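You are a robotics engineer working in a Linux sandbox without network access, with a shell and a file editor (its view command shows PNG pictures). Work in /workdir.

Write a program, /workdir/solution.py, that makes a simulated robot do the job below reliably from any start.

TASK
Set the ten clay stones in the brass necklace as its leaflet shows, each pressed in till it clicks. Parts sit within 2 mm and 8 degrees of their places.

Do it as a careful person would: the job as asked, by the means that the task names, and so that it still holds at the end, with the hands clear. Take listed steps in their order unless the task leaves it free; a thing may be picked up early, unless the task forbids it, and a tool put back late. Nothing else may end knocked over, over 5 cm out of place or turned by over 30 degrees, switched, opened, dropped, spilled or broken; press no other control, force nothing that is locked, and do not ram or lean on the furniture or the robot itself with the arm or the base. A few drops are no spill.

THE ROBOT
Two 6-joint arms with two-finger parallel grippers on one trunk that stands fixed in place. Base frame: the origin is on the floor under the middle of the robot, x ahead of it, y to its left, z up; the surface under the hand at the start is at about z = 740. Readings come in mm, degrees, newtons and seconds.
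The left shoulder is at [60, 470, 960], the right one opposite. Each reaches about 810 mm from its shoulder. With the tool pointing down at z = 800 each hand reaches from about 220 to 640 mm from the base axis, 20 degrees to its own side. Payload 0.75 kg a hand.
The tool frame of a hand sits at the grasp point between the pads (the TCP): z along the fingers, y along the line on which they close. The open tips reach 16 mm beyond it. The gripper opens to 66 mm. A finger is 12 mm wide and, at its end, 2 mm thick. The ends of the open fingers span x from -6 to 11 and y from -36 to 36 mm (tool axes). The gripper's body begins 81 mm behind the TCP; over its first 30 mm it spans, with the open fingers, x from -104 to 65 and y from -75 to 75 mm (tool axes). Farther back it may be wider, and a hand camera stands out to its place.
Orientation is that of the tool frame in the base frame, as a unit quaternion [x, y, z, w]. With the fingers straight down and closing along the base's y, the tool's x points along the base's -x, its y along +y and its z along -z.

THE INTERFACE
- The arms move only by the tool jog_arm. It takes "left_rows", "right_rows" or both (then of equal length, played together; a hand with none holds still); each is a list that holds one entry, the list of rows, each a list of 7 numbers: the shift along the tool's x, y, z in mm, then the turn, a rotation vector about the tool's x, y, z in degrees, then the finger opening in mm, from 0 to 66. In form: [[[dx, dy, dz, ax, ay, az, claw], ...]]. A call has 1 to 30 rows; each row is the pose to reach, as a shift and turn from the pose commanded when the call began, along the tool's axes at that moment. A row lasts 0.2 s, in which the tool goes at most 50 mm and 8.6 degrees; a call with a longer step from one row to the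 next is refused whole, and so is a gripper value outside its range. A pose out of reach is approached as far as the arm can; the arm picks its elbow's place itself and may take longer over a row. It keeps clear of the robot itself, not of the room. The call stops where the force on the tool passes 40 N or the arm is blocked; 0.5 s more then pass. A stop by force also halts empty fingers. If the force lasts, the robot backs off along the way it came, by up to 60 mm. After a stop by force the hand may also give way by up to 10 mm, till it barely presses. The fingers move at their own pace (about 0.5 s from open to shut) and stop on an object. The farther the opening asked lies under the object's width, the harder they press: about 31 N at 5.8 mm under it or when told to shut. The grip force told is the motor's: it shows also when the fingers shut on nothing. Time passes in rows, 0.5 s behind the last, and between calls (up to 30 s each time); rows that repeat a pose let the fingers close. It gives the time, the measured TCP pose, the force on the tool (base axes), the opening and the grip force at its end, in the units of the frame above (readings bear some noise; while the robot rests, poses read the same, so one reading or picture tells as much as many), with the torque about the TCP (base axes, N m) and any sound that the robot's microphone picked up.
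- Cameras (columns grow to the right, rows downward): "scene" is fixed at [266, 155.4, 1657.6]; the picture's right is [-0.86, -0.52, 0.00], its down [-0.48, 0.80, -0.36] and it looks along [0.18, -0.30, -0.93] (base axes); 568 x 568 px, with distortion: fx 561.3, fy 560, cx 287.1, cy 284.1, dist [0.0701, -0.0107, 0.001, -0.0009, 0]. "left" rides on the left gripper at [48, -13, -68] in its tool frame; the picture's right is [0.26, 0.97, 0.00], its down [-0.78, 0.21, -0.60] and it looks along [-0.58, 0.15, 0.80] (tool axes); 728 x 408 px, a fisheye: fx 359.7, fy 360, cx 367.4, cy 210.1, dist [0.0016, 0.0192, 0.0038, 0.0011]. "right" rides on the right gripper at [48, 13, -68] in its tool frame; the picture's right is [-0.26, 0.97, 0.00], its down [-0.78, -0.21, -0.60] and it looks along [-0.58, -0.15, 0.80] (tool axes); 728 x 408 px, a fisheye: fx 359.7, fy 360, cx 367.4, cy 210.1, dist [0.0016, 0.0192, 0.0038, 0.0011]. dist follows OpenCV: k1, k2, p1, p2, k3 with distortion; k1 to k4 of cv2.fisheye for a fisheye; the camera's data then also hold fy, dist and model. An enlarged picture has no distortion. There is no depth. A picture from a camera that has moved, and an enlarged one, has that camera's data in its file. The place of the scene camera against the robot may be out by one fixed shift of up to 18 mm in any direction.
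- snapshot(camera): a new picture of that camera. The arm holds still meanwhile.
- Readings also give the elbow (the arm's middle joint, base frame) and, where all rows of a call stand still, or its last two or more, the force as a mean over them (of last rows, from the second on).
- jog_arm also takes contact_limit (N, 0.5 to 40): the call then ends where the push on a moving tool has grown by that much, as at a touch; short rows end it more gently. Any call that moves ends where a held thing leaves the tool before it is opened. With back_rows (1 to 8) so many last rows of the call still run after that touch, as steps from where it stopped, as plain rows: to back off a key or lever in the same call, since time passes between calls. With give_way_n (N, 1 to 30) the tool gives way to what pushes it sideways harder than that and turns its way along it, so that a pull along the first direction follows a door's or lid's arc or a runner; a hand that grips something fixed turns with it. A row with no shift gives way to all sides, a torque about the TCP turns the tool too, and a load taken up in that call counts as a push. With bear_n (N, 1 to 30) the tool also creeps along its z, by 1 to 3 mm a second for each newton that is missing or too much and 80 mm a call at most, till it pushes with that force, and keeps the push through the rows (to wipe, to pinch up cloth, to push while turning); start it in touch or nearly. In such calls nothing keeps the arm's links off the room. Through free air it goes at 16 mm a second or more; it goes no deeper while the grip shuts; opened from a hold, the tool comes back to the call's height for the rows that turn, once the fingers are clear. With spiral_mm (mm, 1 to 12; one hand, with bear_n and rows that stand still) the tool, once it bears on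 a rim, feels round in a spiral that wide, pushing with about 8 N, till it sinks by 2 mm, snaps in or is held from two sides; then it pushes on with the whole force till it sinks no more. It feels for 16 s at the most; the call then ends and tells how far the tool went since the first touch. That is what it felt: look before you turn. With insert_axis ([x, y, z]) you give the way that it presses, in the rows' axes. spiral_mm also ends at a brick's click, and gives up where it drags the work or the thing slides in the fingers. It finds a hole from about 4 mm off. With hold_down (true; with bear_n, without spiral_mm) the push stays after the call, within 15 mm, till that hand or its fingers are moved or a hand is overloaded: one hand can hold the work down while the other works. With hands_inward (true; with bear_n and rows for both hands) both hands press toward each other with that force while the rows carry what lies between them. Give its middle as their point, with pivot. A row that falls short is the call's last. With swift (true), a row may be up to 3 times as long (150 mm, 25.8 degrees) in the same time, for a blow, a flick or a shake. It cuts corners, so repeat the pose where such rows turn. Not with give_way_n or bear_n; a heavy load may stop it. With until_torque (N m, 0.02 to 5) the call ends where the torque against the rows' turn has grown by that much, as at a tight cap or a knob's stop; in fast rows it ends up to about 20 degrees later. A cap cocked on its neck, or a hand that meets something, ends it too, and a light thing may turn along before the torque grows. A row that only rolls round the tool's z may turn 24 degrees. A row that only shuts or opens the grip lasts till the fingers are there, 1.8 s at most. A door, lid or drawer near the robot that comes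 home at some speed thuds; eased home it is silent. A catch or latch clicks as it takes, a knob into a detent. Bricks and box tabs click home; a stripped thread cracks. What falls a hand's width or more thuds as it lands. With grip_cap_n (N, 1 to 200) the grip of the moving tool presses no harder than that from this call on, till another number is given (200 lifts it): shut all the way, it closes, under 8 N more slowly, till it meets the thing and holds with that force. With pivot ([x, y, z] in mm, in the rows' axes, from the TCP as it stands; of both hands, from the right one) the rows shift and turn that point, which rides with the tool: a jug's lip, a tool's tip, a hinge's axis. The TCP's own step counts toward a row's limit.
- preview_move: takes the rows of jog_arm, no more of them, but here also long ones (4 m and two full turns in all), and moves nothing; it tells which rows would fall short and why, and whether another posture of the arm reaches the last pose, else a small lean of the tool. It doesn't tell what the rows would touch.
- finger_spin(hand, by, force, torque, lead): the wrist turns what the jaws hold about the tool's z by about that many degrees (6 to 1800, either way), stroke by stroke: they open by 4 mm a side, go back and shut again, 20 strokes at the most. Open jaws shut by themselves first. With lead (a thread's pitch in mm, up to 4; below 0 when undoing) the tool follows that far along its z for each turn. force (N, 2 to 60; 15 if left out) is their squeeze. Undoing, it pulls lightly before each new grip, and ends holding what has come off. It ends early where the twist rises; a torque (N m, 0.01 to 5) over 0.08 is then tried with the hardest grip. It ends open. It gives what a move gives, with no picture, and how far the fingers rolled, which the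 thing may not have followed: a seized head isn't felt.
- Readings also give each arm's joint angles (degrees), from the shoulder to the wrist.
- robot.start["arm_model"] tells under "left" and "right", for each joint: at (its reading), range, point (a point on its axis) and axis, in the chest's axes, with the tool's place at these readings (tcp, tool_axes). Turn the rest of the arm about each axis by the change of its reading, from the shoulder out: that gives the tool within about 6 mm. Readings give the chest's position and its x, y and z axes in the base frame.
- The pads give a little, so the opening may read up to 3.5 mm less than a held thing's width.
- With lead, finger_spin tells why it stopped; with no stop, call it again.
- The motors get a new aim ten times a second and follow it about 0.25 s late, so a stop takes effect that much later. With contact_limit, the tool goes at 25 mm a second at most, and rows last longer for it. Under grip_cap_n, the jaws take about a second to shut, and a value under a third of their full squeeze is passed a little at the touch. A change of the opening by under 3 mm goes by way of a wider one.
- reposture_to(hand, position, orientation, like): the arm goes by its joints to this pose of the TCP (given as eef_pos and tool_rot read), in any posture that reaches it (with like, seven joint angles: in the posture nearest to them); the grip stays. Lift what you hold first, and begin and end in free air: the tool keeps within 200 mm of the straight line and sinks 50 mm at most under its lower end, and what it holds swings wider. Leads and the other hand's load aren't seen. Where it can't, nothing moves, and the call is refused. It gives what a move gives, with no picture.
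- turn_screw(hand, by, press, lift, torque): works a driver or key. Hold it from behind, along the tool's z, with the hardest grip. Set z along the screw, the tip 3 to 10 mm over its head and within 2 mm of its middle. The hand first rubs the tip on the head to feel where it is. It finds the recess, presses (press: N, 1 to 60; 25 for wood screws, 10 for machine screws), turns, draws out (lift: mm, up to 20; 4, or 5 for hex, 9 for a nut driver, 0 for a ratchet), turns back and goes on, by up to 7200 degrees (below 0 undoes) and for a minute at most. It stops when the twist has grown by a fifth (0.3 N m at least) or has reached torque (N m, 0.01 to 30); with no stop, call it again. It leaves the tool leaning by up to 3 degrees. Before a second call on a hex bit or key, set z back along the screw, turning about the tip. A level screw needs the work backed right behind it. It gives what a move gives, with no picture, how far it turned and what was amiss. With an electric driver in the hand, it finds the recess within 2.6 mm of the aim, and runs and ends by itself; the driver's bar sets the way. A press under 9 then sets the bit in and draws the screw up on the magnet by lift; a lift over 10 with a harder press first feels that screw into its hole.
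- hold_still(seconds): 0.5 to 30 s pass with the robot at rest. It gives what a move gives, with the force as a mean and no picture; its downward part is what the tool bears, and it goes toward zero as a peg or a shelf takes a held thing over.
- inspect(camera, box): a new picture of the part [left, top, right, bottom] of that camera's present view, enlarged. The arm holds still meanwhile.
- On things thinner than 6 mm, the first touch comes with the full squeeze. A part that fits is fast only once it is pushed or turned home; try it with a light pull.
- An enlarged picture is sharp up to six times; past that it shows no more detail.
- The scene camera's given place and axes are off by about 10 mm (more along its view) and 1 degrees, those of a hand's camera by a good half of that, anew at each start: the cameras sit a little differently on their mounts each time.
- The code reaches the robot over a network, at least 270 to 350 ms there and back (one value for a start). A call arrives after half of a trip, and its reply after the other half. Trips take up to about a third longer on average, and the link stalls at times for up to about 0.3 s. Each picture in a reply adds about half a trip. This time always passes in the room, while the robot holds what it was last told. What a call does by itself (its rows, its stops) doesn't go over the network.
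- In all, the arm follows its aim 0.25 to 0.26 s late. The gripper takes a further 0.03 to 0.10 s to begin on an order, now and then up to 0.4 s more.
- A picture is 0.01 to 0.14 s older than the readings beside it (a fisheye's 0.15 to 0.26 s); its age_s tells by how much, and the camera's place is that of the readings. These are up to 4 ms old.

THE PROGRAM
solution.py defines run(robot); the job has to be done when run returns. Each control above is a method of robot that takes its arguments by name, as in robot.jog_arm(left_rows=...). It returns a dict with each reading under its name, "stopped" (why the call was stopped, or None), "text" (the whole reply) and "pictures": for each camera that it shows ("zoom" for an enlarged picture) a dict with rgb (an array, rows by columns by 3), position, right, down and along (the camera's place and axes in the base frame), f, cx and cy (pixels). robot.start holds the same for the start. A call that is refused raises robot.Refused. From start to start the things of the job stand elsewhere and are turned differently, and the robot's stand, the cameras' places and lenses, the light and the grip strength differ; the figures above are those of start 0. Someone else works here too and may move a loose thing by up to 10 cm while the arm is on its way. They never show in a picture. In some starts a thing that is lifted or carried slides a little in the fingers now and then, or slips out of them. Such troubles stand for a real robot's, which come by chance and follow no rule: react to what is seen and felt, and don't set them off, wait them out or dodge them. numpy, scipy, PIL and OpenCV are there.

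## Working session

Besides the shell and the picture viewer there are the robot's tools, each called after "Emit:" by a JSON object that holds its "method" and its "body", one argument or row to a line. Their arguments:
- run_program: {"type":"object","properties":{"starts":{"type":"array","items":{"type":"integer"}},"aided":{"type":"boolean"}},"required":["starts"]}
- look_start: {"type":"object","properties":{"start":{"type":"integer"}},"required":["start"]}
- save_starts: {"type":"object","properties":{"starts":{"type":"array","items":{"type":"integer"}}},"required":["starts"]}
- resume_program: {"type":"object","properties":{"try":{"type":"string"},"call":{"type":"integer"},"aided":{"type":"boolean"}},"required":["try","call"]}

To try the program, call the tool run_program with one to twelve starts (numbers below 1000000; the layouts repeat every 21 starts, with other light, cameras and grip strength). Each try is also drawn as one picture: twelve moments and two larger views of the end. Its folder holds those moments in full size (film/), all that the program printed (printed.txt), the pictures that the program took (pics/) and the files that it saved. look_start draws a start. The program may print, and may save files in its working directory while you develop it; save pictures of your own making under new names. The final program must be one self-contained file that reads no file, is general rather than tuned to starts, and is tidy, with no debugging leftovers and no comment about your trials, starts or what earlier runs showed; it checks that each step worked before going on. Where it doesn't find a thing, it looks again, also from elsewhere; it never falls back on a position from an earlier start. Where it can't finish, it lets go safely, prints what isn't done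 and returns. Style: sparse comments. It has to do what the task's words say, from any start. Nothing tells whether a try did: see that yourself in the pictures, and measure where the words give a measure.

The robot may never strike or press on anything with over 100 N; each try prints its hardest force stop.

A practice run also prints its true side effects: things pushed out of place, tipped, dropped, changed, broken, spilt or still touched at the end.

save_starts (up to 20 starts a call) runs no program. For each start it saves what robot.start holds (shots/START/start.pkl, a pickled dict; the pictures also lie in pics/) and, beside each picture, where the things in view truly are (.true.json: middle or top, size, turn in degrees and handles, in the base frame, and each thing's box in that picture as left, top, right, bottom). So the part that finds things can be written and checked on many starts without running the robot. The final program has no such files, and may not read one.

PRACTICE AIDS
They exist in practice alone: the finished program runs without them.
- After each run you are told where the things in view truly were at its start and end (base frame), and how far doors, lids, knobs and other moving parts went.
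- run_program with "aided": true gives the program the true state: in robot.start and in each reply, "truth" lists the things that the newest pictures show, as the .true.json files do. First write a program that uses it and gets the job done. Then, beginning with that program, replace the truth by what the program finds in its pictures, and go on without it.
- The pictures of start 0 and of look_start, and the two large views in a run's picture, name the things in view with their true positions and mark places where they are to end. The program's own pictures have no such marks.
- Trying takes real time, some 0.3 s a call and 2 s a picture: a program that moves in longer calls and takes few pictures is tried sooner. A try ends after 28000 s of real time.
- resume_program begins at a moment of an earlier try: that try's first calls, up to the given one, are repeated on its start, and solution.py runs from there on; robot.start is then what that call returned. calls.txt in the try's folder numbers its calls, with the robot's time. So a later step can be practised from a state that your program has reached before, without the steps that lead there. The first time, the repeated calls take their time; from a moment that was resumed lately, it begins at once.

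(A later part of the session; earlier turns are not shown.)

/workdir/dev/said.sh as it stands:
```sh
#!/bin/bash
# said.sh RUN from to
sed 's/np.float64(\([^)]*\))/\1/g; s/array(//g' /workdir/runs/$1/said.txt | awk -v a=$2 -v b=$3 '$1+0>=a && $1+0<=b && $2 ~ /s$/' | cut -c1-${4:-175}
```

Emit:
{"method": "run_program", "body": {
  "starts": [141,140,1040,1191,1016,1122]
}}

```text
start 141: the program ran to its end; ended at 511 s after 334 calls; force stops 0; side effects: none; picture: runs/035_start141/film.png
truly, at the start (base frame, mm): large daisy stone middle [507.0, -306.0, 745.0], turned -62.0 degrees; small daisy stone middle [368.0, 159.0, 745.0], turned 93.0 degrees; small daisy stone middle [256.0, -250.0, 745.0], turned -8.0 degrees; square pink stone middle [208.0, -75.0, 745.0], turned 170.0 degrees; square pink stone middle [364.0, -252.0, 745.0], turned -44.0 degrees; oval teal stone middle [482.0, 238.0, 745.0], turned 103.0 degrees; oval teal stone middle [321.0, -213.0, 745.0], turned -79.0 degrees; round yellow stone middle [389.0, 104.0, 745.0], turned -7.0 degrees; round yellow stone middle [465.0, -196.0, 745.0], turned 19.0 degrees; purple teardrop stone middle [470.0, 136.0, 745.0], turned 161.0 degrees; brass necklace middle [394.0, -40.0, 753.0], turned -90.0 degrees; setting pad middle [395.0, -40.0, 745.0], turned -90.0 degrees; necklace leaflet middle [664.0, -4.0, 873.0], turned -100.0 degrees; die disc middle [425.0, 300.0, 757.0], turned -90.0 degrees; brass piston middle [335.0, 305.0, 748.0], turned -90.0 degrees; die rest middle [425.0, 300.0, 747.0], turned -90.0 degrees
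truly, at the end (base frame, mm): large daisy stone middle [351.0, -39.0, 757.0], turned -136.0 degrees; small daisy stone middle [366.0, -4.0, 757.0], turned 52.0 degrees; small daisy stone middle [363.0, -76.0, 757.0], turned 52.0 degrees; square pink stone middle [388.0, 20.0, 757.0], turned 179.0 degrees; square pink stone middle [384.0, -102.0, 757.0], turned -2.0 degrees; oval teal stone middle [417.0, 30.0, 757.0], turned 88.0 degrees; oval teal stone middle [412.0, -114.0, 757.0], turned -92.0 degrees; round yellow stone middle [444.0, 30.0, 757.0], turned 22.0 degrees; round yellow stone middle [439.0, -116.0, 757.0], turned 9.0 degrees; purple teardrop stone middle [311.0, -38.0, 757.0], turned -96.0 degrees; extruder nozzle middle [365.0, 360.0, 749.0], turned -90.0 degrees; brass piston middle [335.0, 305.0, 748.0], turned -90.0 degrees; extruder stand middle [425.0, 485.0, 765.0], turned -90.0 degrees; die disc middle [425.0, 300.0, 757.0], turned -90.0 degrees; die rest middle [425.0, 300.0, 747.0], turned -90.0 degrees; extruder barrel middle [495.0, 355.0, 783.0], turned -90.0 degrees
159 250s Trying again: the pink square stone is not where it was.
312 468s Trying again: the purple teardrop stone did not click.
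321 481s Trying again: the purple teardrop stone did not click.
334 511s All ten stones are set.

start 140: the program ran to its end; ended at 523 s after 295 calls; force stops 0; side effects: none; picture: runs/035_start140/film.png
truly, at the start (base frame, mm): large daisy stone middle [545.0, 127.0, 745.0], turned -27.0 degrees; small daisy stone middle [434.0, 105.0, 745.0], turned -92.0 degrees; small daisy stone middle [614.0, -251.0, 745.0], turned 12.0 degrees; square pink stone middle [514.0, 259.0, 745.0], turned 78.0 degrees; square pink stone middle [636.0, 125.0, 745.0], turned -2.0 degrees; oval teal stone middle [481.0, 161.0, 745.0], turned 143.0 degrees; oval teal stone middle [539.0, -291.0, 745.0], turned -17.0 degrees; round yellow stone middle [638.0, 205.0, 745.0], turned 40.0 degrees; round yellow stone middle [410.0, -238.0, 745.0], turned -48.0 degrees; purple teardrop stone middle [538.0, 213.0, 745.0], turned -116.0 degrees; brass necklace middle [544.0, -40.0, 753.0], turned -90.0 degrees; setting pad middle [545.0, -40.0, 745.0], turned -90.0 degrees; brass piston middle [485.0, 305.0, 748.0], turned -90.0 degrees; die disc middle [575.0, 300.0, 757.0], turned -90.0 degrees; die rest middle [575.0, 300.0, 747.0], turned -90.0 degrees; extruder nozzle middle [515.0, 360.0, 749.0], turned -90.0 degrees
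truly, at the end (base frame, mm): large daisy stone middle [502.0, -42.0, 757.0], turned -91.0 degrees; small daisy stone middle [516.0, -7.0, 757.0], turned 123.0 degrees; small daisy stone middle [513.0, -78.0, 757.0], turned 52.0 degrees; square pink stone middle [534.0, -105.0, 757.0], turned -92.0 degrees; square pink stone middle [539.0, 17.0, 757.0], turned -3.0 degrees; oval teal stone middle [569.0, 27.0, 757.0], turned -93.0 degrees; oval teal stone middle [562.0, -117.0, 757.0], turned -93.0 degrees; round yellow stone middle [596.0, 27.0, 757.0], turned -15.0 degrees; round yellow stone middle [589.0, -119.0, 757.0], turned -141.0 degrees; purple teardrop stone middle [461.0, -40.0, 757.0], turned -92.0 degrees; brass piston middle [485.0, 305.0, 748.0], turned -90.0 degrees; extruder nozzle middle [515.0, 360.0, 749.0], turned -90.0 degrees; extruder stand middle [575.0, 485.0, 765.0], turned -90.0 degrees; die disc middle [575.0, 300.0, 757.0], turned -90.0 degrees; die rest middle [575.0, 300.0, 747.0], turned -90.0 degrees; extruder barrel middle [645.0, 355.0, 783.0], turned -90.0 degrees
295 522s All ten stones are set.

start 1040: the program ran to its end; ended at 487 s after 315 calls; force stops 0; side effects: none; picture: runs/035_start1040/film.png
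truly, at the start (base frame, mm): large daisy stone middle [522.0, -244.0, 745.0], turned 162.0 degrees; small daisy stone middle [561.0, 75.0, 745.0], turned 88.0 degrees; small daisy stone middle [371.0, -303.0, 745.0], turned -72.0 degrees; square pink stone middle [406.0, 62.0, 745.0], turned 97.0 degrees; square pink stone middle [339.0, -259.0, 745.0], turned -178.0 degrees; oval teal stone middle [496.0, 148.0, 745.0], turned 155.0 degrees; oval teal stone middle [388.0, -253.0, 745.0], turned 153.0 degrees; round yellow stone middle [401.0, 216.0, 745.0], turned -158.0 degrees; round yellow stone middle [277.0, -60.0, 745.0], turned 106.0 degrees; purple teardrop stone middle [544.0, 126.0, 745.0], turned 179.0 degrees; extruder stand middle [475.0, 435.0, 765.0], turned -90.0 degrees; label stand middle [445.0, 773.0, 771.0], turned -90.0 degrees; extruder nozzle middle [415.0, 310.0, 749.0], turned -90.0 degrees; extruder barrel middle [545.0, 305.0, 783.0], turned -90.0 degrees; extruder leaflet middle [724.0, 435.0, 873.0], turned -90.0 degrees; pink mailer right inner wall middle [393.0, 863.0, 741.0], turned to -0.0 degrees (shut 90.0, open 0.0)
truly, at the end (base frame, mm): large daisy stone middle [398.0, -91.0, 757.0], turned -177.0 degrees; small daisy stone middle [409.0, -55.0, 757.0], turned 57.0 degrees; small daisy stone middle [412.0, -126.0, 757.0], turned -16.0 degrees; square pink stone middle [429.0, -29.0, 757.0], turned 1.0 degrees; square pink stone middle [435.0, -150.0, 757.0], turned -177.0 degrees; oval teal stone middle [458.0, -16.0, 757.0], turned 93.0 degrees; oval teal stone middle [465.0, -160.0, 757.0], turned 92.0 degrees; round yellow stone middle [485.0, -14.0, 757.0], turned 128.0 degrees; round yellow stone middle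 [492.0, -160.0, 757.0], turned 73.0 degrees; purple teardrop stone middle [357.0, -93.0, 757.0], turned -90.0 degrees; extruder nozzle middle [415.0, 310.0, 749.0], turned -90.0 degrees; extruder stand middle [475.0, 435.0, 765.0], turned -90.0 degrees; brass piston middle [385.0, 255.0, 748.0], turned -90.0 degrees; die disc middle [475.0, 250.0, 757.0], turned -90.0 degrees; die rest middle [475.0, 250.0, 747.0], turned -90.0 degrees; extruder barrel middle [545.0, 305.0, 783.0], turned -90.0 degrees
truly, parts that move: pink mailer right inner wall turns from 90 (shut) to 0 (open) degrees: -0 at the start, -0 to -0 on the way, -0 at the end
34 69s Trying again: the large daisy stone is not where it was.
37 74s Trying again: the large daisy stone is not where it was.
315 487s All ten stones are set.

start 1191: the program ran to its end; ended at 442 s after 283 calls; force stops 0; side effects: none; picture: runs/035_start1191/film.png
truly, at the start (base frame, mm): large daisy stone middle [507.0, -306.0, 745.0], turned -62.0 degrees; small daisy stone middle [368.0, 158.0, 745.0], turned 93.0 degrees; small daisy stone middle [256.0, -250.0, 745.0], turned -8.0 degrees; square pink stone middle [208.0, -75.0, 745.0], turned 170.0 degrees; square pink stone middle [363.0, -252.0, 745.0], turned -44.0 degrees; oval teal stone middle [483.0, 238.0, 745.0], turned 103.0 degrees; oval teal stone middle [321.0, -213.0, 745.0], turned -79.0 degrees; round yellow stone middle [389.0, 104.0, 745.0], turned -7.0 degrees; round yellow stone middle [465.0, -196.0, 745.0], turned 19.0 degrees; purple teardrop stone middle [470.0, 136.0, 745.0], turned 161.0 degrees; brass necklace middle [394.0, -40.0, 753.0], turned -90.0 degrees; setting pad middle [395.0, -40.0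, 745.0], turned -90.0 degrees; necklace leaflet middle [664.0, -4.0, 873.0], turned -100.0 degrees; die disc middle [425.0, 300.0, 757.0], turned -90.0 degrees; brass piston middle [335.0, 305.0, 748.0], turned -90.0 degrees; die rest middle [425.0, 300.0, 747.0], turned -90.0 degrees
truly, at the end (base frame, mm): large daisy stone middle [351.0, -39.0, 757.0], turned -135.0 degrees; small daisy stone middle [365.0, -4.0, 757.0], turned 53.0 degrees; small daisy stone middle [364.0, -75.0, 757.0], turned 54.0 degrees; square pink stone middle [387.0, 21.0, 757.0], turned 89.0 degrees; square pink stone middle [385.0, -100.0, 757.0], turned -1.0 degrees; oval teal stone middle [416.0, 32.0, 757.0], turned 88.0 degrees; oval teal stone middle [414.0, -112.0, 757.0], turned -90.0 degrees; round yellow stone middle [443.0, 33.0, 757.0], turned 20.0 degrees; round yellow stone middle [441.0, -113.0, 757.0], turned 17.0 degrees; purple teardrop stone middle [311.0, -39.0, 757.0], turned -91.0 degrees; extruder nozzle middle [365.0, 360.0, 749.0], turned -90.0 degrees; brass piston middle [335.0, 305.0, 748.0], turned -90.0 degrees; extruder stand middle [425.0, 485.0, 765.0], turned -90.0 degrees; die disc middle [425.0, 300.0, 757.0], turned -90.0 degrees; die rest middle [425.0, 300.0, 747.0], turned -90.0 degrees; extruder barrel middle [495.0, 355.0, 783.0], turned -90.0 degrees
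88 148s Trying again: the small daisy stone is not where it was.
283 441s All ten stones are set.

start 1016: the program ran to its end; ended at 510 s after 350 calls; force stops 0; side effects: none; picture: runs/035_start1016/film.png
truly, at the start (base frame, mm): large daisy stone middle [352.0, -229.0, 745.0], turned -42.0 degrees; small daisy stone middle [442.0, 133.0, 745.0], turned -22.0 degrees; small daisy stone middle [466.0, -222.0, 745.0], turned 99.0 degrees; square pink stone middle [243.0, -150.0, 745.0], turned -161.0 degrees; square pink stone middle [279.0, -200.0, 745.0], turned -112.0 degrees; oval teal stone middle [299.0, 139.0, 745.0], turned -78.0 degrees; oval teal stone middle [262.0, -312.0, 745.0], turned -75.0 degrees; round yellow stone middle [239.0, 44.0, 745.0], turned 116.0 degrees; round yellow stone middle [581.0, -239.0, 745.0], turned 104.0 degrees; purple teardrop stone middle [351.0, 124.0, 745.0], turned -82.0 degrees; brass necklace middle [394.0, -40.0, 753.0], turned -90.0 degrees; setting pad middle [395.0, -40.0, 745.0], turned -90.0 degrees; necklace leaflet middle [693.0, 29.0, 873.0], turned -84.0 degrees; die disc middle [425.0, 300.0, 757.0], turned -90.0 degrees; brass piston middle [335.0, 305.0, 748.0], turned -90.0 degrees; die rest middle [425.0, 300.0, 747.0], turned -90.0 degrees
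truly, at the end (base frame, mm): large daisy stone middle [350.0, -39.0, 757.0], turned -45.0 degrees; small daisy stone middle [363.0, -3.0, 757.0], turned -89.0 degrees; small daisy stone middle [364.0, -74.0, 757.0], turned 127.0 degrees; square pink stone middle [385.0, -100.0, 757.0], turned -89.0 degrees; square pink stone middle [385.0, 22.0, 757.0], turned 0.0 degrees; oval teal stone middle [414.0, 33.0, 757.0], turned -91.0 degrees; oval teal stone middle [414.0, -111.0, 757.0], turned -90.0 degrees; round yellow stone middle [441.0, 35.0, 757.0], turned -118.0 degrees; round yellow stone middle [441.0, -112.0, 757.0], turned -5.0 degrees; purple teardrop stone middle [310.0, -39.0, 757.0], turned -90.0 degrees; extruder nozzle middle [365.0, 360.0, 749.0], turned -90.0 degrees; brass piston middle [335.0, 305.0, 748.0], turned -90.0 degrees; extruder stand middle [425.0, 485.0, 765.0], turned -90.0 degrees; die disc middle [425.0, 300.0, 757.0], turned -90.0 degrees; extruder barrel middle [495.0, 355.0, 783.0], turned -90.0 degrees; die rest middle [425.0, 300.0, 747.0], turned -90.0 degrees
131 184s Trying again: the small daisy stone did not enter its setting.
350 510s All ten stones are set.

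start 1122: the program ran to its end; ended at 424 s after 282 calls; force stops 0; side effects: none; picture: runs/035_start1122/film.png
truly, at the start (base frame, mm): large daisy stone middle [453.0, -193.0, 745.0], turned -169.0 degrees; small daisy stone middle [401.0, 194.0, 745.0], turned 42.0 degrees; small daisy stone middle [309.0, -255.0, 745.0], turned 50.0 degrees; square pink stone middle [317.0, 117.0, 745.0], turned 91.0 degrees; square pink stone middle [612.0, -282.0, 745.0], turned -176.0 degrees; oval teal stone middle [478.0, 225.0, 745.0], turned -63.0 degrees; oval teal stone middle [543.0, -188.0, 745.0], turned 12.0 degrees; round yellow stone middle [512.0, 182.0, 745.0], turned -15.0 degrees; round yellow stone middle [503.0, -253.0, 745.0], turned -165.0 degrees; purple teardrop stone middle [460.0, 154.0, 745.0], turned 65.0 degrees; brass necklace middle [444.0, -40.0, 753.0], turned -90.0 degrees; setting pad middle [445.0, -40.0, 745.0], turned -90.0 degrees; brass piston middle [385.0, 305.0, 748.0], turned -90.0 degrees
truly, at the end (base frame, mm): large daisy stone middle [400.0, -37.0, 757.0], turned -133.0 degrees; small daisy stone middle [413.0, -1.0, 757.0], turned 55.0 degrees; small daisy stone middle [413.0, -72.0, 757.0], turned 127.0 degrees; square pink stone middle [434.0, 24.0, 757.0], turned 0.0 degrees; square pink stone middle [435.0, -97.0, 757.0], turned -179.0 degrees; oval teal stone middle [463.0, 36.0, 757.0], turned -90.0 degrees; oval teal stone middle [464.0, -108.0, 757.0], turned -88.0 degrees; round yellow stone middle [490.0, 37.0, 757.0], turned 22.0 degrees; round yellow stone middle [491.0, -109.0, 757.0], turned -164.0 degrees; purple teardrop stone middle [359.0, -37.0, 757.0], turned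 -89.0 degrees; extruder nozzle middle [415.0, 360.0, 749.0], turned -90.0 degrees; brass piston middle [385.0, 305.0, 748.0], turned -90.0 degrees; extruder stand middle [475.0, 485.0, 765.0], turned -90.0 degrees; die disc middle [475.0, 300.0, 757.0], turned -90.0 degrees; die rest middle [475.0, 300.0, 747.0], turned -90.0 degrees; extruder barrel middle [545.0, 355.0, 783.0], turned -90.0 degrees
282 424s All ten stones are set.
```

```bash
cd /workdir; dev/said.sh 035_start141 0 6 200; echo ...; dev/said.sh 035_start141 290 334 200
```

```text
1 1s unfold 11.2 [352.1  -18.03 938.8 ] None
2 2s unfold 12.0 [353.36 -20.5  935.51] None
3 4s unfold 39.7 [347.5 -10.6 890.6] None
...
291 444s held (79, 1.0, [-0.88, -0.  ,  1.11,  0.17,  0.05,  0.63]))
291 444s rel [-0.52  0.18 27.39  0.08 -0.4   0.74] neck 106 0.92 [ 1.18 -0.   -0.38  0.04 -0.03 -0.13]
293 445s held (79, 1.0, [-0.08, -0.02,  0.16,  0.02,  0.18, -0.09]))
293 445s rel [-0.21  1.31  8.47  0.52 -0.38 -0.  ] neck 107 0.94 [ 0.15  0.05  0.07  0.03 -0.12  0.01]
295 447s held (79, 1.0, [-0.06, -0.02,  0.14,  0.02,  0.22, -0.04]))
295 447s rel [ 0.07 -0.83  5.32  0.33 -0.53  0.53] neck 118 0.95 [ 0.14  0.14 -0.11  0.02 -0.11 -0.49]
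297 450s held (79, 1.0, [-0.05, -0.01,  0.12,  0.02,  0.17, -0.12]))
297 450s rel [ 0.04 -0.82  4.8   0.33 -0.69  0.23] neck 115 0.94 [ 0.14  0.27 -0.03  0.04 -0.11 -0.29]
299 452s held (79, 1.0, [-0.06, -0.01,  0.12,  0.04,  0.17, -0.12]))
299 452s rel [ 0.1  -0.82  4.8   0.39 -0.81 -0.03] neck 115 0.94 [ 0.44  0.13  0.11  0.01 -0.12 -0.25]
301 455s held (79, 1.0, [-0.05, -0.01,  0.12,  0.02,  0.15, -0.15]))
301 455s rel [ 0.11 -0.84  4.82  0.43 -0.94 -0.1 ] neck 117 0.95 [ 0.29  0.15 -0.07  0.   -0.09 -0.24]
303 457s held (79, 1.0, [-0.06,  0.07,  0.12,  0.04,  0.21, -0.21]))
303 457s rel [ 0.25 -1.    4.86  0.43 -1.01 -0.13] neck 115 0.95 [ 0.36  0.21 -0.07 -0.01 -0.09 -0.22]
306 460s seated (120, 1.0, [-0.29,  0.58,  2.41,  1.2 , -0.5 , -5.96])) neck 215 0.88 [ 0.42  0.42  0.05  0.11 -0.11 -0.1 ]
308 464s    !! snap None 
309 466s press 8 [-5.5, 10.5, 15.2] [ 0.56 -1.18  1.89]
310 467s    !! pop None 
312 468s seated (77, 1.0, [-0.53,  0.29,  1.09, -0.3 ,  0.27, -4.67])) neck 278 0.92 [-0.22 -0.18  0.26  0.13 -0.15 -0.08]
312 468s PRINT Trying again: the purple teardrop stone did not click.
313 470s hop purple teardrop 9 left cost 0.1 333 0 0 9
315 473s seated (76, 1.0, [-0.52,  0.52,  0.96,  0.2 ,  0.1 , -4.16])) neck 267 0.94 [ 0.35 -0.05 -0.1  -0.06 -0.09 -0.11]
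317 477s    !! snap None 
318 478s press 8 [-1.6, 2.4, 16.1] [-0.54  0.32  2.15]
319 480s    !! pop None 
321 481s seated (76, 1.0, [-0.46,  0.44,  1.18,  0.17,  0.19, -3.67])) neck 335 0.93 [ 0.33 -0.1   0.1  -0.15 -0.25  0.2 ]
321 481s PRINT Trying again: the purple teardrop stone did not click.
322 483s hop purple teardrop 9 right cost 0.1 27 0 0 9
326 494s seated (75, 1.0, [-0.35,  0.3 ,  0.66, -0.38,  0.15, -4.1 ])) neck 264 0.89 [ 0.63  0.69 -0.87  0.16 -0.21  0.23]
328 498s    !! snap None 
329 499s press 8 [-5.1, -9.2, 12.7] [ 0.17 -0.1   1.43]
330 500s SET 9 ['snap', 'pop', 'snap', 'pop', 'snap']
332 505s necklace right (745, 0.94) [393.83 -39.28  -1.23]
332 505s review 0 (192, 1.0, [ 0.19, -0.09, -0.19,  0.08, -0.2 ,  0.07]))
332 505s review 1 (120, 1.0, [-0.03, -0.09, -0.11, -0.13, -0.02, -0.09]))
332 505s review 2 (119, 0.99, [-0.04,  0.12, -0.17, -0.03,  0.27, -0.01]))
332 505s review 3 (60, 0.95, [ 0.16,  0.02,  0.03, -0.18,  0.14,  1.11]))
332 505s review 4 (63, 1.0, [ 0.1 ,  0.01, -0.12,  0.05,  0.02,  0.03]))
332 505s review 5 (66, 1.0, [0.04, 0.12, 0.02, 0.05, 0.04, 1.94]))
332 505s review 6 (66, 1.0, [-0.05,  0.  , -0.19, -0.02, -0.08,  0.37]))
332 505s review 7 (58, 0.87, [0.16, 0.07, 0.14, 0.02, 0.01, 0.  ]))
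332 505s review 8 (65, 1.0, [ 0.11,  0.01, -0.12, -0.03, -0.04,  0.  ]))
332 505s review 9 (57, 0.86, [ 0.03, -0.09, -0.  ,  0.03, -0.07, -0.97]))
334 511s PRINT All ten stones are set.
```

```bash
cd /workdir; cat dev/util.py; ls runs/035_start141/pics | tail -22; cat parts/20_parts.py
```

```text
import sys,pickle,glob; sys.path.insert(0,'/workdir/dev')
from lib import *
np.set_printoptions(suppress=True, linewidth=220, precision=2)
def load(run):
    L=pickle.load(open(sorted(glob.glob(f'/workdir/runs/{run}*/log.pkl'))[0],'rb')); return L
def pic(r):
    p=dict(r['pictures']['zoom'])
    if p['rgb'].ndim<3: p['rgb']=cv2.imdecode(p['rgb'],1)
    return p
class Fake:
    def __init__(s,L): s.start=L[0][2]
def draw(v,pts,im=None,col=(0,0,255),size=None):
    if im is None: im=np.ascontiguousarray(np.clip(255*(v.rgb[...,::-1]/255)**.7,0,255).astype('u1'))
    for u in v.project(pts): cv2.circle(im,tuple(int(round(x*8)) for x in np.clip(u,-9000,9000)),10,col,-1,cv2.LINE_AA,3)
    return im
def sheet(ims,cols,w,name='v/a.png'):
    ims=[cv2.resize(i,(w,w),interpolation=cv2.INTER_AREA) for i in ims]; ims+=[0*ims[0]]*(-len(ims)%cols)
    cv2.imwrite('/workdir/'+name,np.vstack([np.hstack(ims[i:i+cols]) for i in range(0,len(ims),cols)]))

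def replay(run):
    """yields (call, view, notes after it) with the arm state as logged"""
    L=load(run); arms={s:Arm(Fake(L),s,[]) for s in('left','right')}; i=0; out={}; cur=None
    for j,(n,k,r) in enumerate(L):
        if n not in('note','start'): i+=1; cur=None
        if n=='inspect':
            cur=out[i]=dict(pic=r,side=k['camera'],box=k['box'],notes=[],arms=arms)
        elif n=='note' and cur is not None and k!='follow':
            if k=='look': cur['look']=r
            else: cur['notes'].append((k,r))
    return L,out
def view(e):
    import copy
    a=copy.copy(e['arms'][e['side']]); _,a.joints,a.errors,a.mount,a.gain,a.width,a.aim=e['look'][:7]
    return View(pic(e['pic']),a)
def notes(e,k): return [r for kk,r in e['notes'] if kk==k]
335_zoom.json
335_zoom.png
337_zoom.json
337_zoom.png
339_zoom.json
339_zoom.png
341_zoom.json
341_zoom.png
343_zoom.json
343_zoom.png
346_zoom.json
346_zoom.png
353_zoom.json
353_zoom.png
356_zoom.json
356_zoom.png
362_zoom.json
362_zoom.png
368_zoom.json
368_zoom.png
374_zoom.json
374_zoom.png
class Kind:
    """A kind of stone. Its frame lies in its underside, with x along a petal, the long axis or the tip."""

    # Inset from the outline and height, up the stone's side.
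    PROFILE = ((0.0, 0.9), (0.0, 7.8), (0.09, 8.45), (0.35, 9.07),
               (0.77, 9.6), (1.32, 10.0), (1.95, 10.27), (2.64, 10.36))

    def __init__(self, name, outline, period, grips, colour=None, tints=(), petal=None):
        self.name, self.period, self.colour = name, period, colour
        self.grips = np.array(grips)
        self.tints = np.array(tints, 'f4')
        self.normals = compass(360)
        self.outline = outline(self.normals)
        self.radius = norm(self.outline, axis=1).max()
        self.area = cv2.contourArea(self.outline.astype('f4'))
        self.middle = np.array([cv2.moments(self.outline.astype('f4'))['m10'] / self.area, 0, 0])
        self.body = np.vstack([lift((self.outline - inset * self.normals)[::3], z) for inset, z in self.PROFILE])
        self.petal_length = petal[0] if petal else 0
        if petal:
            self.petals = self.flower(*petal)
            self.body = np.vstack([self.body, self.petals[0]])

    def flower(self, length, *half_widths):
        shares = np.array([0.3, 0.45, 0.6, 0.75, 0.88, 0.96, 1.0])
        half = np.c_[shares * length, np.r_[half_widths, 0], 11.85 - 0.58 * shares ** 2]
        line = np.vstack([half, half[-2::-1] * (1, -1, 1)])
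        along = np.tile(np.diff(line, axis=0), (2, 1))
        points = np.tile(line[:-1], (2, 1)) + along * np.repeat((0.25, 0.75), len(line) - 1)[:, None]
        return [np.vstack([apply(level(0, 0, 0, turn), each) for turn in range(0, 360, self.period)])
                for each in (points, points + 0.01 * along, points + 0.01 * np.cross((0, 0, 1), along))]

    def rim(self, gap):
        """Points and outward normals of the outline, moved out by gap."""
        edge = self.outline + gap * self.normals
        count = int(cv2.arcLength(edge.astype('f4'), True) / 1.3)
        both = resample(edge, np.c_[edge, self.normals], count)
        return both[:, :2], both[:, 2:]

    def shows(self, rgb):
        """Where a picture has this kind's colour. Yellow clay differs from brass by its hue alone."""
        red, green, blue = np.moveaxis(rgb, -1, 0)
        light = red + green + blue
        alike = (norm(rgb / (light[..., None] + 1) - self.colour, axis=-1) < 0.1) & (light > 60)
        return alike & (abs(green - blue - 0.835 * (red - blue)) < 0.075 * (red - blue)) if self is YELLOW else alike

    def span(self, angle):
        """From where to where the stone reaches between the fingers of a hand turned by this angle against it."""
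        across = self.outline @ np.array([-np.sin(np.radians(angle)), np.cos(np.radians(angle))])
        return across.min(0), across.max(0)

    def width(self, angle):
        return np.ptp(self.span(angle), axis=0)


def disc(radius):
    return lambda n: radius * n


def square(half, corner):
    return lambda n: np.sign(n) * (half - corner) + corner * n


def oval(*half):
    return lambda n: n * np.square(half) / norm(n * half, axis=1, keepdims=True)


def teardrop(radius, reach, tip):
    return lambda n: np.where(tip + reach * n[:, :1] > radius, tip * n + (reach, 0), radius * n)


TURNS, QUARTERS = range(0, 360, 9), (0, 90, 180, 270)
ABOUT_AXIS = QUARTERS + (9, 18, 27, 153, 162, 171, 189, 198, 207, 333, 342, 351)
LARGE = Kind('large daisy', disc(17.0), 45, TURNS, petal=(12.5, 1.32, 1.76, 2.02, 1.98, 1.64, 0.96))
SMALL = Kind('small daisy', disc(12.5), 72, TURNS, petal=(9.25, 1.55, 2.11, 2.38, 2.38, 1.99, 1.17))
PINK = Kind('pink square', square(9.5, 4.15), 90, QUARTERS, (0.47, 0.19, 0.34), [(0.7, -1.0, 0.3), (0.3, -1.15, 0.85)])
TEAL = Kind('teal oval', oval(11.5, 8.0), 180, ABOUT_AXIS, (0.16, 0.43, 0.41), [(-1.0, 0.5, 0.5), (-1.0, 0.15, 0.85)])
YELLOW = Kind('yellow round', disc(7.5), 9, TURNS, (0.49, 0.42, 0.09), [(0.7, 0.3, -1.0), (-1.6, 2.3, -0.9)])
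PURPLE = Kind('purple teardrop', teardrop(11.5, 15.95, 3.15), 360, ABOUT_AXIS, (0.28, 0.22, 0.51), [(0.0, -0.9, 1.0)])
KINDS = LARGE, SMALL, PINK, TEAL, YELLOW, PURPLE
TABLE_COLOUR = np.array([102, 121, 105], 'f4')

# The settings in the leaflet's order. The necklace's x points from the pendant to the ring's gap.
SETTINGS = ((LARGE, -43.5, 0.0),
            (SMALL, -30.37, 35.86), (SMALL, -30.37, -35.86),
            (PINK, -8.72, 61.27), (PINK, -8.72, -61.27),
            (TEAL, 20.65, 72.42), (TEAL, 20.65, -72.42),
            (YELLOW, 47.78, 73.56), (YELLOW, 47.78, -73.56),
            (PURPLE, -88.28, 0.0))
RIM_WIDTH, FOOT, WIRE, STONE_HEIGHT = 2.42, 0.4, 1.55, 10.4
PAD_HALF = np.array([122.5, 110.0])
RING = lift(62.35 * compass(160)[7:-7] + (40.0, 0), 1.7)
CUPS = [(lift(kind.rim(RIM_WIDTH)[0] + (x, y), RIM), lift(kind.rim(RIM_WIDTH)[1], 0)) for kind, x, y in SETTINGS]

# Corners of the finger on the tool's +y side, with y counted from its inner face.
FINGER_TIP = np.array([(-1.25, -0.07, 15.95), (8.55, 0.02, 16.05), (8.55, 1.89, 16.05), (-1.25, 1.89, 15.95)])
FINGER_WAIST = np.array([(-12.1, 2.95, -14.1), (14.55, 0.0, -13.9), (14.55, 15.06, -13.9), (-12.1, 15.06, -14.1)])


def fingers(corners, opening):
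    return [(corners + (0, opening / 2, 0)) * (1, side, 1) for side in (1, -1)]


def off_pad(pad, place):
    """How far a place lies outside the pad."""
    return (abs(apply(inv(pad), place)[:2]) - PAD_HALF).max()


def over_cup(spot):
    return any(norm(spot - (x, y)) < 0.7 * kind.radius for kind, x, y in SETTINGS)


def floor_at(place, pad, necklace):
    """Height of what a stone stands on at a place."""
    if over_cup(apply(inv(necklace), place)[:2]):
        return PAD + CUP_FLOOR
    return PAD if off_pad(pad, place) < -3 else TABLE


def settings_for(kind):
    return [index for index, (each, _, _) in enumerate(SETTINGS) if each is kind]


def seat(index, turn=0.0):
    return level(*SETTINGS[index][1:], CUP_FLOOR, turn)
```

```bash
cd /workdir; ls runs/*/said.txt | wc -l; grep -l "pop" runs/*/said.txt; grep -h "^[0-9]* [0-9]*s SET.*pop" runs/*/said.txt | cut -c1-120; echo; for r in runs/0{19,20,21,35}_*; do grep -h "PRINT Trying" $r/said.txt | cut -d' ' -f6- | sed 's/the \(large daisy\|small daisy\|pink square\|teal oval\|yellow round\|purple teardrop\) stone/\1/' | cut -c1-90; done | sort | uniq -c | sort -rn; cat runs/022_*/printed.txt | grep Trying | sort | uniq -c
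```

```text
113
runs/013_start11/said.txt
runs/013_start12/said.txt
runs/013_start8/said.txt
runs/015_start19/said.txt
runs/015_start32/said.txt
runs/015_start6/said.txt
runs/015_start8/said.txt
runs/017_start37/said.txt
runs/018_start53/said.txt
runs/020_start54/said.txt
runs/020_start61/said.txt
runs/035_start1122/said.txt
runs/035_start141/said.txt
300 450s SET 9 ['pop', 'snap']
390 570s SET 6 ['pop', 'snap']
408 593s SET 7 ['pop', 'snap']
416 611s SET 7 ['pop', 'snap']
139 215s SET 4 ['pop', 'snap']
295 443s SET 9 ['pop', 'snap']
128 204s SET 3 ['snap', 'pop', 'snap']
164 228s SET 3 ['snap', 'pop']
291 426s SET 9 ['snap', 'pop']
266 403s SET 7 ['pop', 'snap']
160 239s SET 4 ['snap', 'pop', 'snap']
358 518s SET 9 ['pop']
80 126s SET 2 ['pop', 'snap']
156 233s SET 4 ['snap', 'pop', 'snap']
330 500s SET 9 ['snap', 'pop', 'snap', 'pop', 'snap']

      3 small daisy is not where it was.
      3 purple teardrop did not click.
      3 pink square is not where it was.
      2 yellow round is not where it was.
      2 teal oval lies askew on its setting.
      2 large daisy is not where it was.
      1 teal oval is not where it was.
      1 small daisy did not enter its setting.
      1 purple teardrop is not where it was.
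      1 pink square did not click.
      1 Trying again: the large daisy stone is not at its setting.
      1 Trying again: the large daisy stone is not where it was.
      1 Trying again: the purple teardrop stone did not click.
      1 Trying again: the right arm was stopped (stopped in row 5 (right hand): the held thing left the tool; the commanded pose is now the measured one).
      3 Trying again: the small daisy stone is not where it was.
      1 Trying again: the small daisy stone lies askew on its setting.
```

```bash
cd /workdir; for r in 020_start54 020_start61 035_start1122 018_start53 017_start37; do echo "== $r"; n=$(grep -m1 "!! .*pop" runs/$r/said.txt | cut -d' ' -f1); dev/said.sh $r $((n-12)) $((n+16)) 170 | grep -v " held "; done; grep -H "^[0-9]* [0-9]*s SET.*pop" runs/*/said.txt | cut -c1-120
```

```text
== 020_start54
332 480s seated (81, 1.0, [-0.36, -0.25,  1.49,  0.31, -0.66, -0.16])) neck 255 0.89 [ 0.24 -0.03 -0.26  0.08 -0.32 -0.17]
332 480s PRINT Trying again: the purple teardrop stone did not click.
333 483s hop purple teardrop 9 right cost 0.1 27 0 0 9
337 494s stones [('purpl', 306.1, -44.0, 751.6, -0.5, 0.0)]
339 496s pick 74 1.0 [-0.07 -0.01  0.   -0.    0.   -0.16] miss [-2.24  0.76 -3.78 -0.05 -0.35  0.34] h 3.8
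341 498s pick 74 1.0 [-0.09 -0.28  0.07 -0.01 -0.02 -0.09] miss [ 0.11 -1.01  0.47  0.3   0.19 -0.14] h -0.5
342 500s width 21.2 22.99912423047594
343 502s    !! pop None 
344 502s rel [ 2.97  1.75 21.14 -0.73  1.03 -0.06] neck 88 0.87 [-1.47 -4.27 -0.85 -0.02 -0.11  0.47]
346 504s rel [-0.15 -0.33  9.    0.27  0.82 -0.2 ] neck 88 0.91 [-0.64 -0.58 -0.7   0.03 -0.16  0.24]
348 506s rel [ 0.05  0.27  3.13  0.37  0.77 -0.15] neck 98 0.96 [ 0.14 -0.23 -0.78  0.09 -0.17  0.22]
351 509s seated (76, 1.0, [-0.49, -0.07,  1.19, -0.59,  0.69, -0.35])) neck 251 0.91 [ 0.   -0.03 -0.25  0.3  -0.5   0.17]
354 514s press 8 [1.1, 2.1, 14.7] [0.41 1.34 1.07]
355 515s press 5 [4.6, 6.7, 21.8] [0.54 1.27 0.97]
358 518s seated (77, 1.0, [-0.44, -0.06,  1.2 , -0.34,  0.55, -0.29])) neck 321 0.93 [-0.05 -0.2  -0.51  0.31 -0.49  0.24]
358 518s SET 9 ['pop']
== 020_start61
62 103s pick 106 0.88 [ 0.08  0.04  0.45 -0.02 -0.12  0.16] miss [-0.28 -0.27 -3.41 -0.25 -0.15  0.3 ] h 3.4
64 105s pick 106 0.88 [ 0.05 -0.08  0.49 -0.02 -0.13  0.14] miss [ 1.24  1.26  0.77 -0.64  0.21  0.33] h -0.8
65 107s width 23.7 24.999048076604282
67 112s rel [-5.42 -0.93 20.79  1.53  0.3  19.43] neck 190 0.95 [ 0.08  0.07 -0.42  0.07 -0.23  0.07]
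69 114s rel [ 0.68 -0.4   8.29  0.83 -1.08  0.77] neck 119 0.83 [-0.01 -0.04 -0.17 -0.01 -0.14 -0.05]
71 116s rel [ 0.6   0.58  7.7   1.07 -1.04  0.03] neck 121 0.86 [ 0.03  0.27  0.01 -0.   -0.11 -0.04]
73 118s rel [-0.22 -0.03  3.15  0.95 -0.76 -0.41] neck 109 0.9 [-0.21 -0.36 -0.24 -0.12 -0.11 -0.16]
74 119s    !! pop None 
76 120s seated (105, 0.88, [ 0.15,  0.17,  0.89,  0.17, -0.21, -0.36])) neck 232 0.87 [-0.12 -0.34  0.04  0.07 -0.19 -0.07]
79 125s    !! snap None 
79 125s press 8 [2.6, 2.4, 16.4] [1.7  1.34 0.81]
80 126s SET 2 ['pop', 'snap']
80 126s hop small daisy 1 left cost 0.7 0 8 216 1
83 134s stones [('small', 301.1, 257.1, 739.8, -31.5, 0.0), ('purpl', 376.9, 162.4, 740.2, 39.3, 0.1)]
85 136s pick 106 0.88 [ 0.37  0.6  -0.4  -0.06 -0.04  0.17] miss [-1.39 -2.83 -4.13  0.22 -0.11 -0.11] h 3.9
87 138s pick 106 0.88 [ 0.13  0.57 -0.41 -0.07 -0.05  0.18] miss [-0.5  -0.29  0.17 -0.52  0.43 -0.06] h -0.2
88 140s width 23.3 24.999048076604282
== 035_start1122
138 211s pick 120 1.0 [-0.29  0.56 -0.14 -0.14 -0.17  0.14] miss [ 0.81  0.19  0.74  0.41  0.39 -0.14] h -0.9
139 212s width 18.1 18.999683961432623
141 216s rel [ 1.91 -1.18 26.38  0.46 -0.13  0.02] neck 192 0.91 [-2.27  0.5  -1.09 -0.43 -0.58  0.15]
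143 218s rel [-0.1  -1.01  8.73  0.4   0.56  0.31] neck 176 0.89 [ 0.1   0.03 -0.59 -0.2  -0.47 -0.11]
145 220s rel [-0.69 -1.33  6.89  0.3   0.72  0.32] neck 174 0.88 [ 0.28  0.11 -0.15 -0.08 -0.34 -0.09]
147 221s rel [ 0.27  0.11  6.8   0.75  0.45 -0.06] neck 178 0.87 [ 0.36 -0.14 -0.25 -0.1  -0.26 -0.08]
148 224s    !! snap None 
149 224s rel [0.12 0.32 3.08 0.59 0.46 0.4 ] neck 182 0.89 [ 0.21 -0.02 -0.39 -0.05 -0.22 -0.05]
150 225s    !! pop None 
152 227s seated (120, 1.0, [-0.11, -0.3 ,  2.14,  0.27, -0.36,  0.52])) neck 283 0.91 [ 0.16 -0.52 -0.08 -0.25  0.    0.11]
154 230s    !! snap None 
155 232s press 8 [-6.0, -6.8, 14.7] [-0.05  0.76  0.19]
156 233s SET 4 ['snap', 'pop', 'snap']
156 233s hop teal oval 6 right cost 0.3 0 0 0 6
159 241s stones [('teal ', 545.5, -188.2, 739.4, 103.2, 0.0)]
161 242s pick 120 1.0 [ 0.53  0.08 -0.76  0.03 -0.04  0.27] miss [-0.15 -0.73  0.8   0.02  0.03  0.43] h -0.8
162 244s width 14.6 15.9987411579815
165 251s rel [ 1.66 -0.42 27.25 -0.05 -0.59 -1.37] neck 154 0.81 [-0.48 -0.61 -0.45 -0.03  0.06 -0.16]
== 018_start53
142 216s pick 104 0.87 [ 0.21  0.06 -0.21 -0.01 -0.08 -0.68] miss [ 0.62  1.51 -0.49  0.28  0.13 -0.68] h 0.6
143 217s width 17.9 18.999683961432623
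145 222s rel [ 1.51 -0.81 23.16 -1.16  0.26  1.07] neck 206 0.89 [-2.    1.01  0.25 -0.27 -0.27  0.31]
147 224s rel [ 1.   -0.89  7.93 -1.51  0.35  0.  ] neck 184 0.88 [ 0.13  0.04 -0.05 -0.2  -0.17 -0.03]
149 226s rel [-0.12  0.74  7.42 -1.33  0.47 -0.1 ] neck 194 0.89 [-0.02 -0.1   0.12 -0.13 -0.09 -0.  ]
151 228s rel [-1.19  1.63  4.82 -0.65  0.15 -0.09] neck 195 0.89 [ 0.07  0.   -0.11 -0.13 -0.09 -0.  ]
152 230s    !! snap None 
153 230s rel [-0.19 -0.25  2.59 -0.66 -0.19 -0.18] neck 185 0.89 [ 0.59  0.64  0.03 -0.18 -0.16  0.56]
154 232s    !! pop None 
156 233s seated (66, 1.0, [-0.21, -0.29,  0.56, -0.2 ,  0.29, -0.15])) neck 306 0.89 [ 0.75  0.64  0.2  -0.13 -0.02  0.55]
159 238s    !! snap None 
159 238s press 8 [10.4, 9.2, 4.2] [1.32 1.49 1.1 ]
160 239s SET 4 ['snap', 'pop', 'snap']
160 239s hop teal oval 6 right cost 0.1 0 4 0 6
162 243s stones [('teal ', 387.6, -256.5, 739.4, 64.1, 0.0)]
164 245s pick 120 1.0 [ 0.48 -0.02 -0.54  0.13 -0.07 -0.53] miss [ 0.73 -1.09 -0.62  0.21 -0.18 -0.68] h 0.7
165 247s width 14.2 15.9987411579815
167 252s rel [-2.01  1.83 23.96  0.2  -0.03 -0.07] neck 184 0.89 [-0.38 -0.62 -0.23 -0.14 -0.06  0.04]
169 254s rel [-4.12 -1.16  4.91 -0.68  0.64  0.05] neck 135 0.74 [-0.03  0.15 -0.32 -0.13  0.05 -0.03]
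== 017_start37
248 381s pick 120 1.0 [-0.46  0.25  0.88 -0.   -0.08 -0.  ] miss [-5.18  0.39 -2.87 -0.48 -0.59  0.28] h 3.6
250 383s pick 120 1.0 [-0.59  0.22  1.04 -0.01 -0.11 -0.  ] miss [ 0.5   0.71  0.55 -0.41  0.92  0.02] h -0.6
251 384s width 13.7 14.99942884596257
253 389s rel [ 3.33  1.02 25.3   0.08 -0.18  0.37] neck 108 0.9 [-0.11 -1.13 -0.56  0.07 -0.04  0.01]
255 391s rel [-1.    0.29  9.18  0.04  0.87  0.32] neck 105 0.88 [-0.16 -0.38 -0.53  0.1  -0.03 -0.12]
257 393s rel [ 0.56  0.38  7.23  0.02  0.29 -0.08] neck 100 0.88 [-0.06 -0.19 -0.6   0.1  -0.02 -0.07]
259 394s rel [-0.32  0.41  4.17 -0.23  0.31 -0.01] neck 103 0.9 [-0.09 -0.35 -0.34  0.09  0.   -0.41]
260 396s    !! pop None 
262 398s seated (67, 0.96, [ 0.12,  0.27,  1.94, -0.49,  0.02,  0.  ])) neck 138 0.93 [ 0.22 -0.99 -0.53  0.02 -0.09 -0.58]
264 400s    !! snap None 
265 402s press 8 [-3.2, 5.1, 13.9] [ 0.67 -0.85  2.35]
266 403s SET 7 ['pop', 'snap']
266 403s hop purple teardrop 9 left cost 1.0 27 12 0 9
268 407s stones [('purpl', 247.1, 142.6, 739.4, -73.2, 0.1)]
270 409s pick 120 1.0 [-0.24 -0.18  0.27 -0.   -0.08  0.22] miss [-0.86  0.22 -1.97  0.1  -0.13  0.36] h 1.7
272 411s pick 120 1.0 [-0.32 -0.13  0.33  0.   -0.09  0.26] miss [-1.08 -0.17 -1.52  0.2  -0.08  0.27] h 1.3
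274 412s pick 119 0.99 [-0.27 -0.1   0.27 -0.   -0.09  0.23] miss [-0.38  0.08  0.48  0.08  0.51  0.02] h -0.5
275 414s width 21.4 22.99912423047594
runs/013_start11/said.txt:300 450s SET 9 ['pop', 'snap']
runs/013_start11/said.txt:390 570s SET 6 ['pop', 'snap']
runs/013_start11/said.txt:408 593s SET 7 ['pop', 'snap']
runs/013_start12/said.txt:416 611s SET 7 ['pop', 'snap']
runs/013_start8/said.txt:139 215s SET 4 ['pop', 'snap']
runs/015_start19/said.txt:295 443s SET 9 ['pop', 'snap']
runs/015_start32/said.txt:128 204s SET 3 ['snap', 'pop', 'snap']
runs/015_start6/said.txt:164 228s SET 3 ['snap', 'pop']
runs/015_start8/said.txt:291 426s SET 9 ['snap', 'pop']
runs/017_start37/said.txt:266 403s SET 7 ['pop', 'snap']
runs/018_start53/said.txt:160 239s SET 4 ['snap', 'pop', 'snap']
runs/020_start54/said.txt:358 518s SET 9 ['pop']
runs/020_start61/said.txt:80 126s SET 2 ['pop', 'snap']
runs/035_start1122/said.txt:156 233s SET 4 ['snap', 'pop', 'snap']
runs/035_start141/said.txt:330 500s SET 9 ['snap', 'pop', 'snap', 'pop', 'snap']
```

```bash
cd /workdir; sed -n 20,75p runs/022_start140/calls.txt | tr '\n' ';'; echo; ls runs/022_start140/pics/*.png | sed 's/.*\///' | head -50 | tr '\n' ' '
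```

```text
20 43.5 s inspect;21 45.0 s jog_arm;22 45.4 s inspect;23 50.4 s jog_arm;24 50.8 s inspect;25 54.5 s jog_arm;26 54.9 s inspect;27 60.2 s jog_arm;28 60.6 s inspect;29 66.0 s jog_arm;30 66.4 s inspect;31 70.1 s jog_arm;32 70.6 s inspect;33 75.3 s jog_arm;34 79.8 s jog_arm;35 80.2 s inspect;36 82.0 s jog_arm;37 82.4 s inspect;38 83.9 s jog_arm;39 84.3 s inspect;40 86.3 s jog_arm;41 91.2 s jog_arm;42 91.7 s inspect;43 93.2 s jog_arm;44 93.6 s inspect;45 95.1 s jog_arm;46 95.5 s inspect;47 97.7 s jog_arm;48 98.0 s inspect;49 99.9 s jog_arm;50 101.2 s jog_arm;51 101.6 s inspect;52 103.7 s jog_arm;53 105.7 s jog_arm;54 107.2 s jog_arm;55 108.7 s jog_arm;56 110.1 s jog_arm;57 111.7 s jog_arm;58 113.1 s jog_arm;59 115.0 s jog_arm;60 116.3 s jog_arm;61 116.7 s inspect;62 118.5 s jog_arm;63 120.6 s jog_arm;64 120.9 s inspect;65 126.6 s jog_arm;66 128.1 s jog_arm;67 132.8 s jog_arm;68 133.2 s inspect;69 135.0 s jog_arm;70 135.4 s inspect;71 136.9 s jog_arm;72 137.3 s inspect;73 138.8 s jog_arm;74 139.3 s inspect;75 140.8 s jog_arm;
000_left.png 000_right.png 000_scene.png 005_zoom.png 007_zoom.png 010_zoom.png 012_zoom.png 015_zoom.png 018_zoom.png 020_zoom.png 025_zoom.png 028_zoom.png 031_zoom.png 033_zoom.png 036_zoom.png 039_zoom.png 041_zoom.png 045_zoom.png 048_zoom.png 050_zoom.png 054_zoom.png 056_zoom.png 058_zoom.png 061_zoom.png 064_zoom.png 077_zoom.png 080_zoom.png 085_zoom.png 088_zoom.png 090_zoom.png 092_zoom.png 094_zoom.png 098_zoom.png 100_zoom.png 102_zoom.png 105_zoom.png 107_zoom.png 109_zoom.png 113_zoom.png 122_zoom.png 125_zoom.png 127_zoom.png 129_zoom.png 131_zoom.png 137_zoom.png 139_zoom.png 142_zoom.png 145_zoom.png 155_zoom.png 157_zoom.png 
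```

View /workdir/runs/022_start140/film.png

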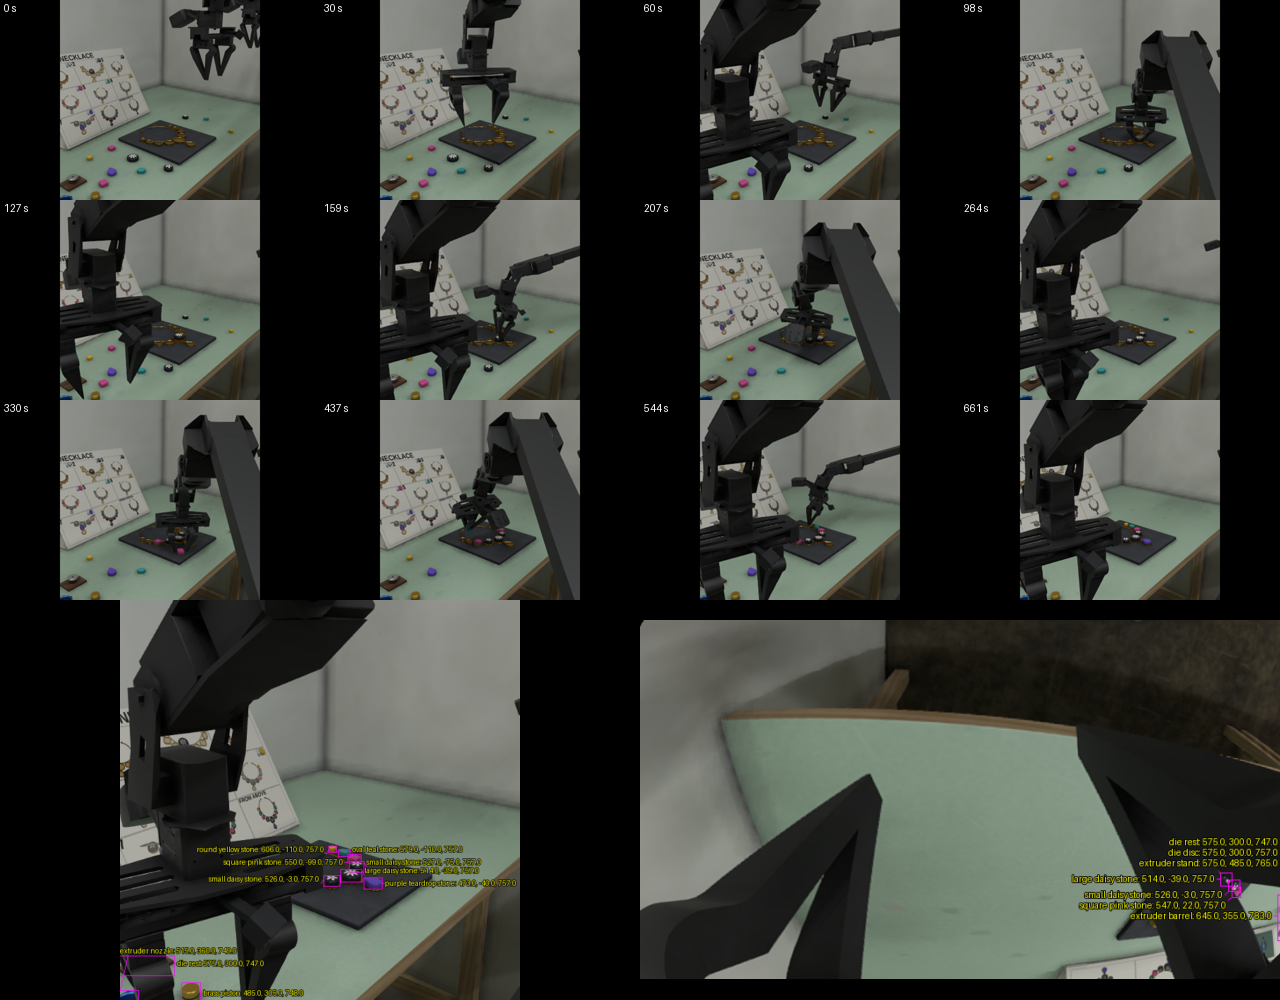

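```bash
cd /workdir; mkdir -p v; python3 - <<'E'
import cv2, numpy as np
ims=[]
for n in (54,56,58,61,64,77,80,85):
    im=cv2.imread(f'runs/022_start140/pics/{n:03d}_zoom.png'); im=cv2.resize(im,(400,400),interpolation=cv2.INTER_AREA)
    im=np.clip(255*(im/255)**.7,0,255).astype('u1'); cv2.putText(im,str(n),(5,20),0,0.7,(0,0,255),2); ims.append(im)
cv2.imwrite('v/a.png',np.vstack([np.hstack(ims[:4]),np.hstack(ims[4:])]))
E
```

```text
(no output)
```

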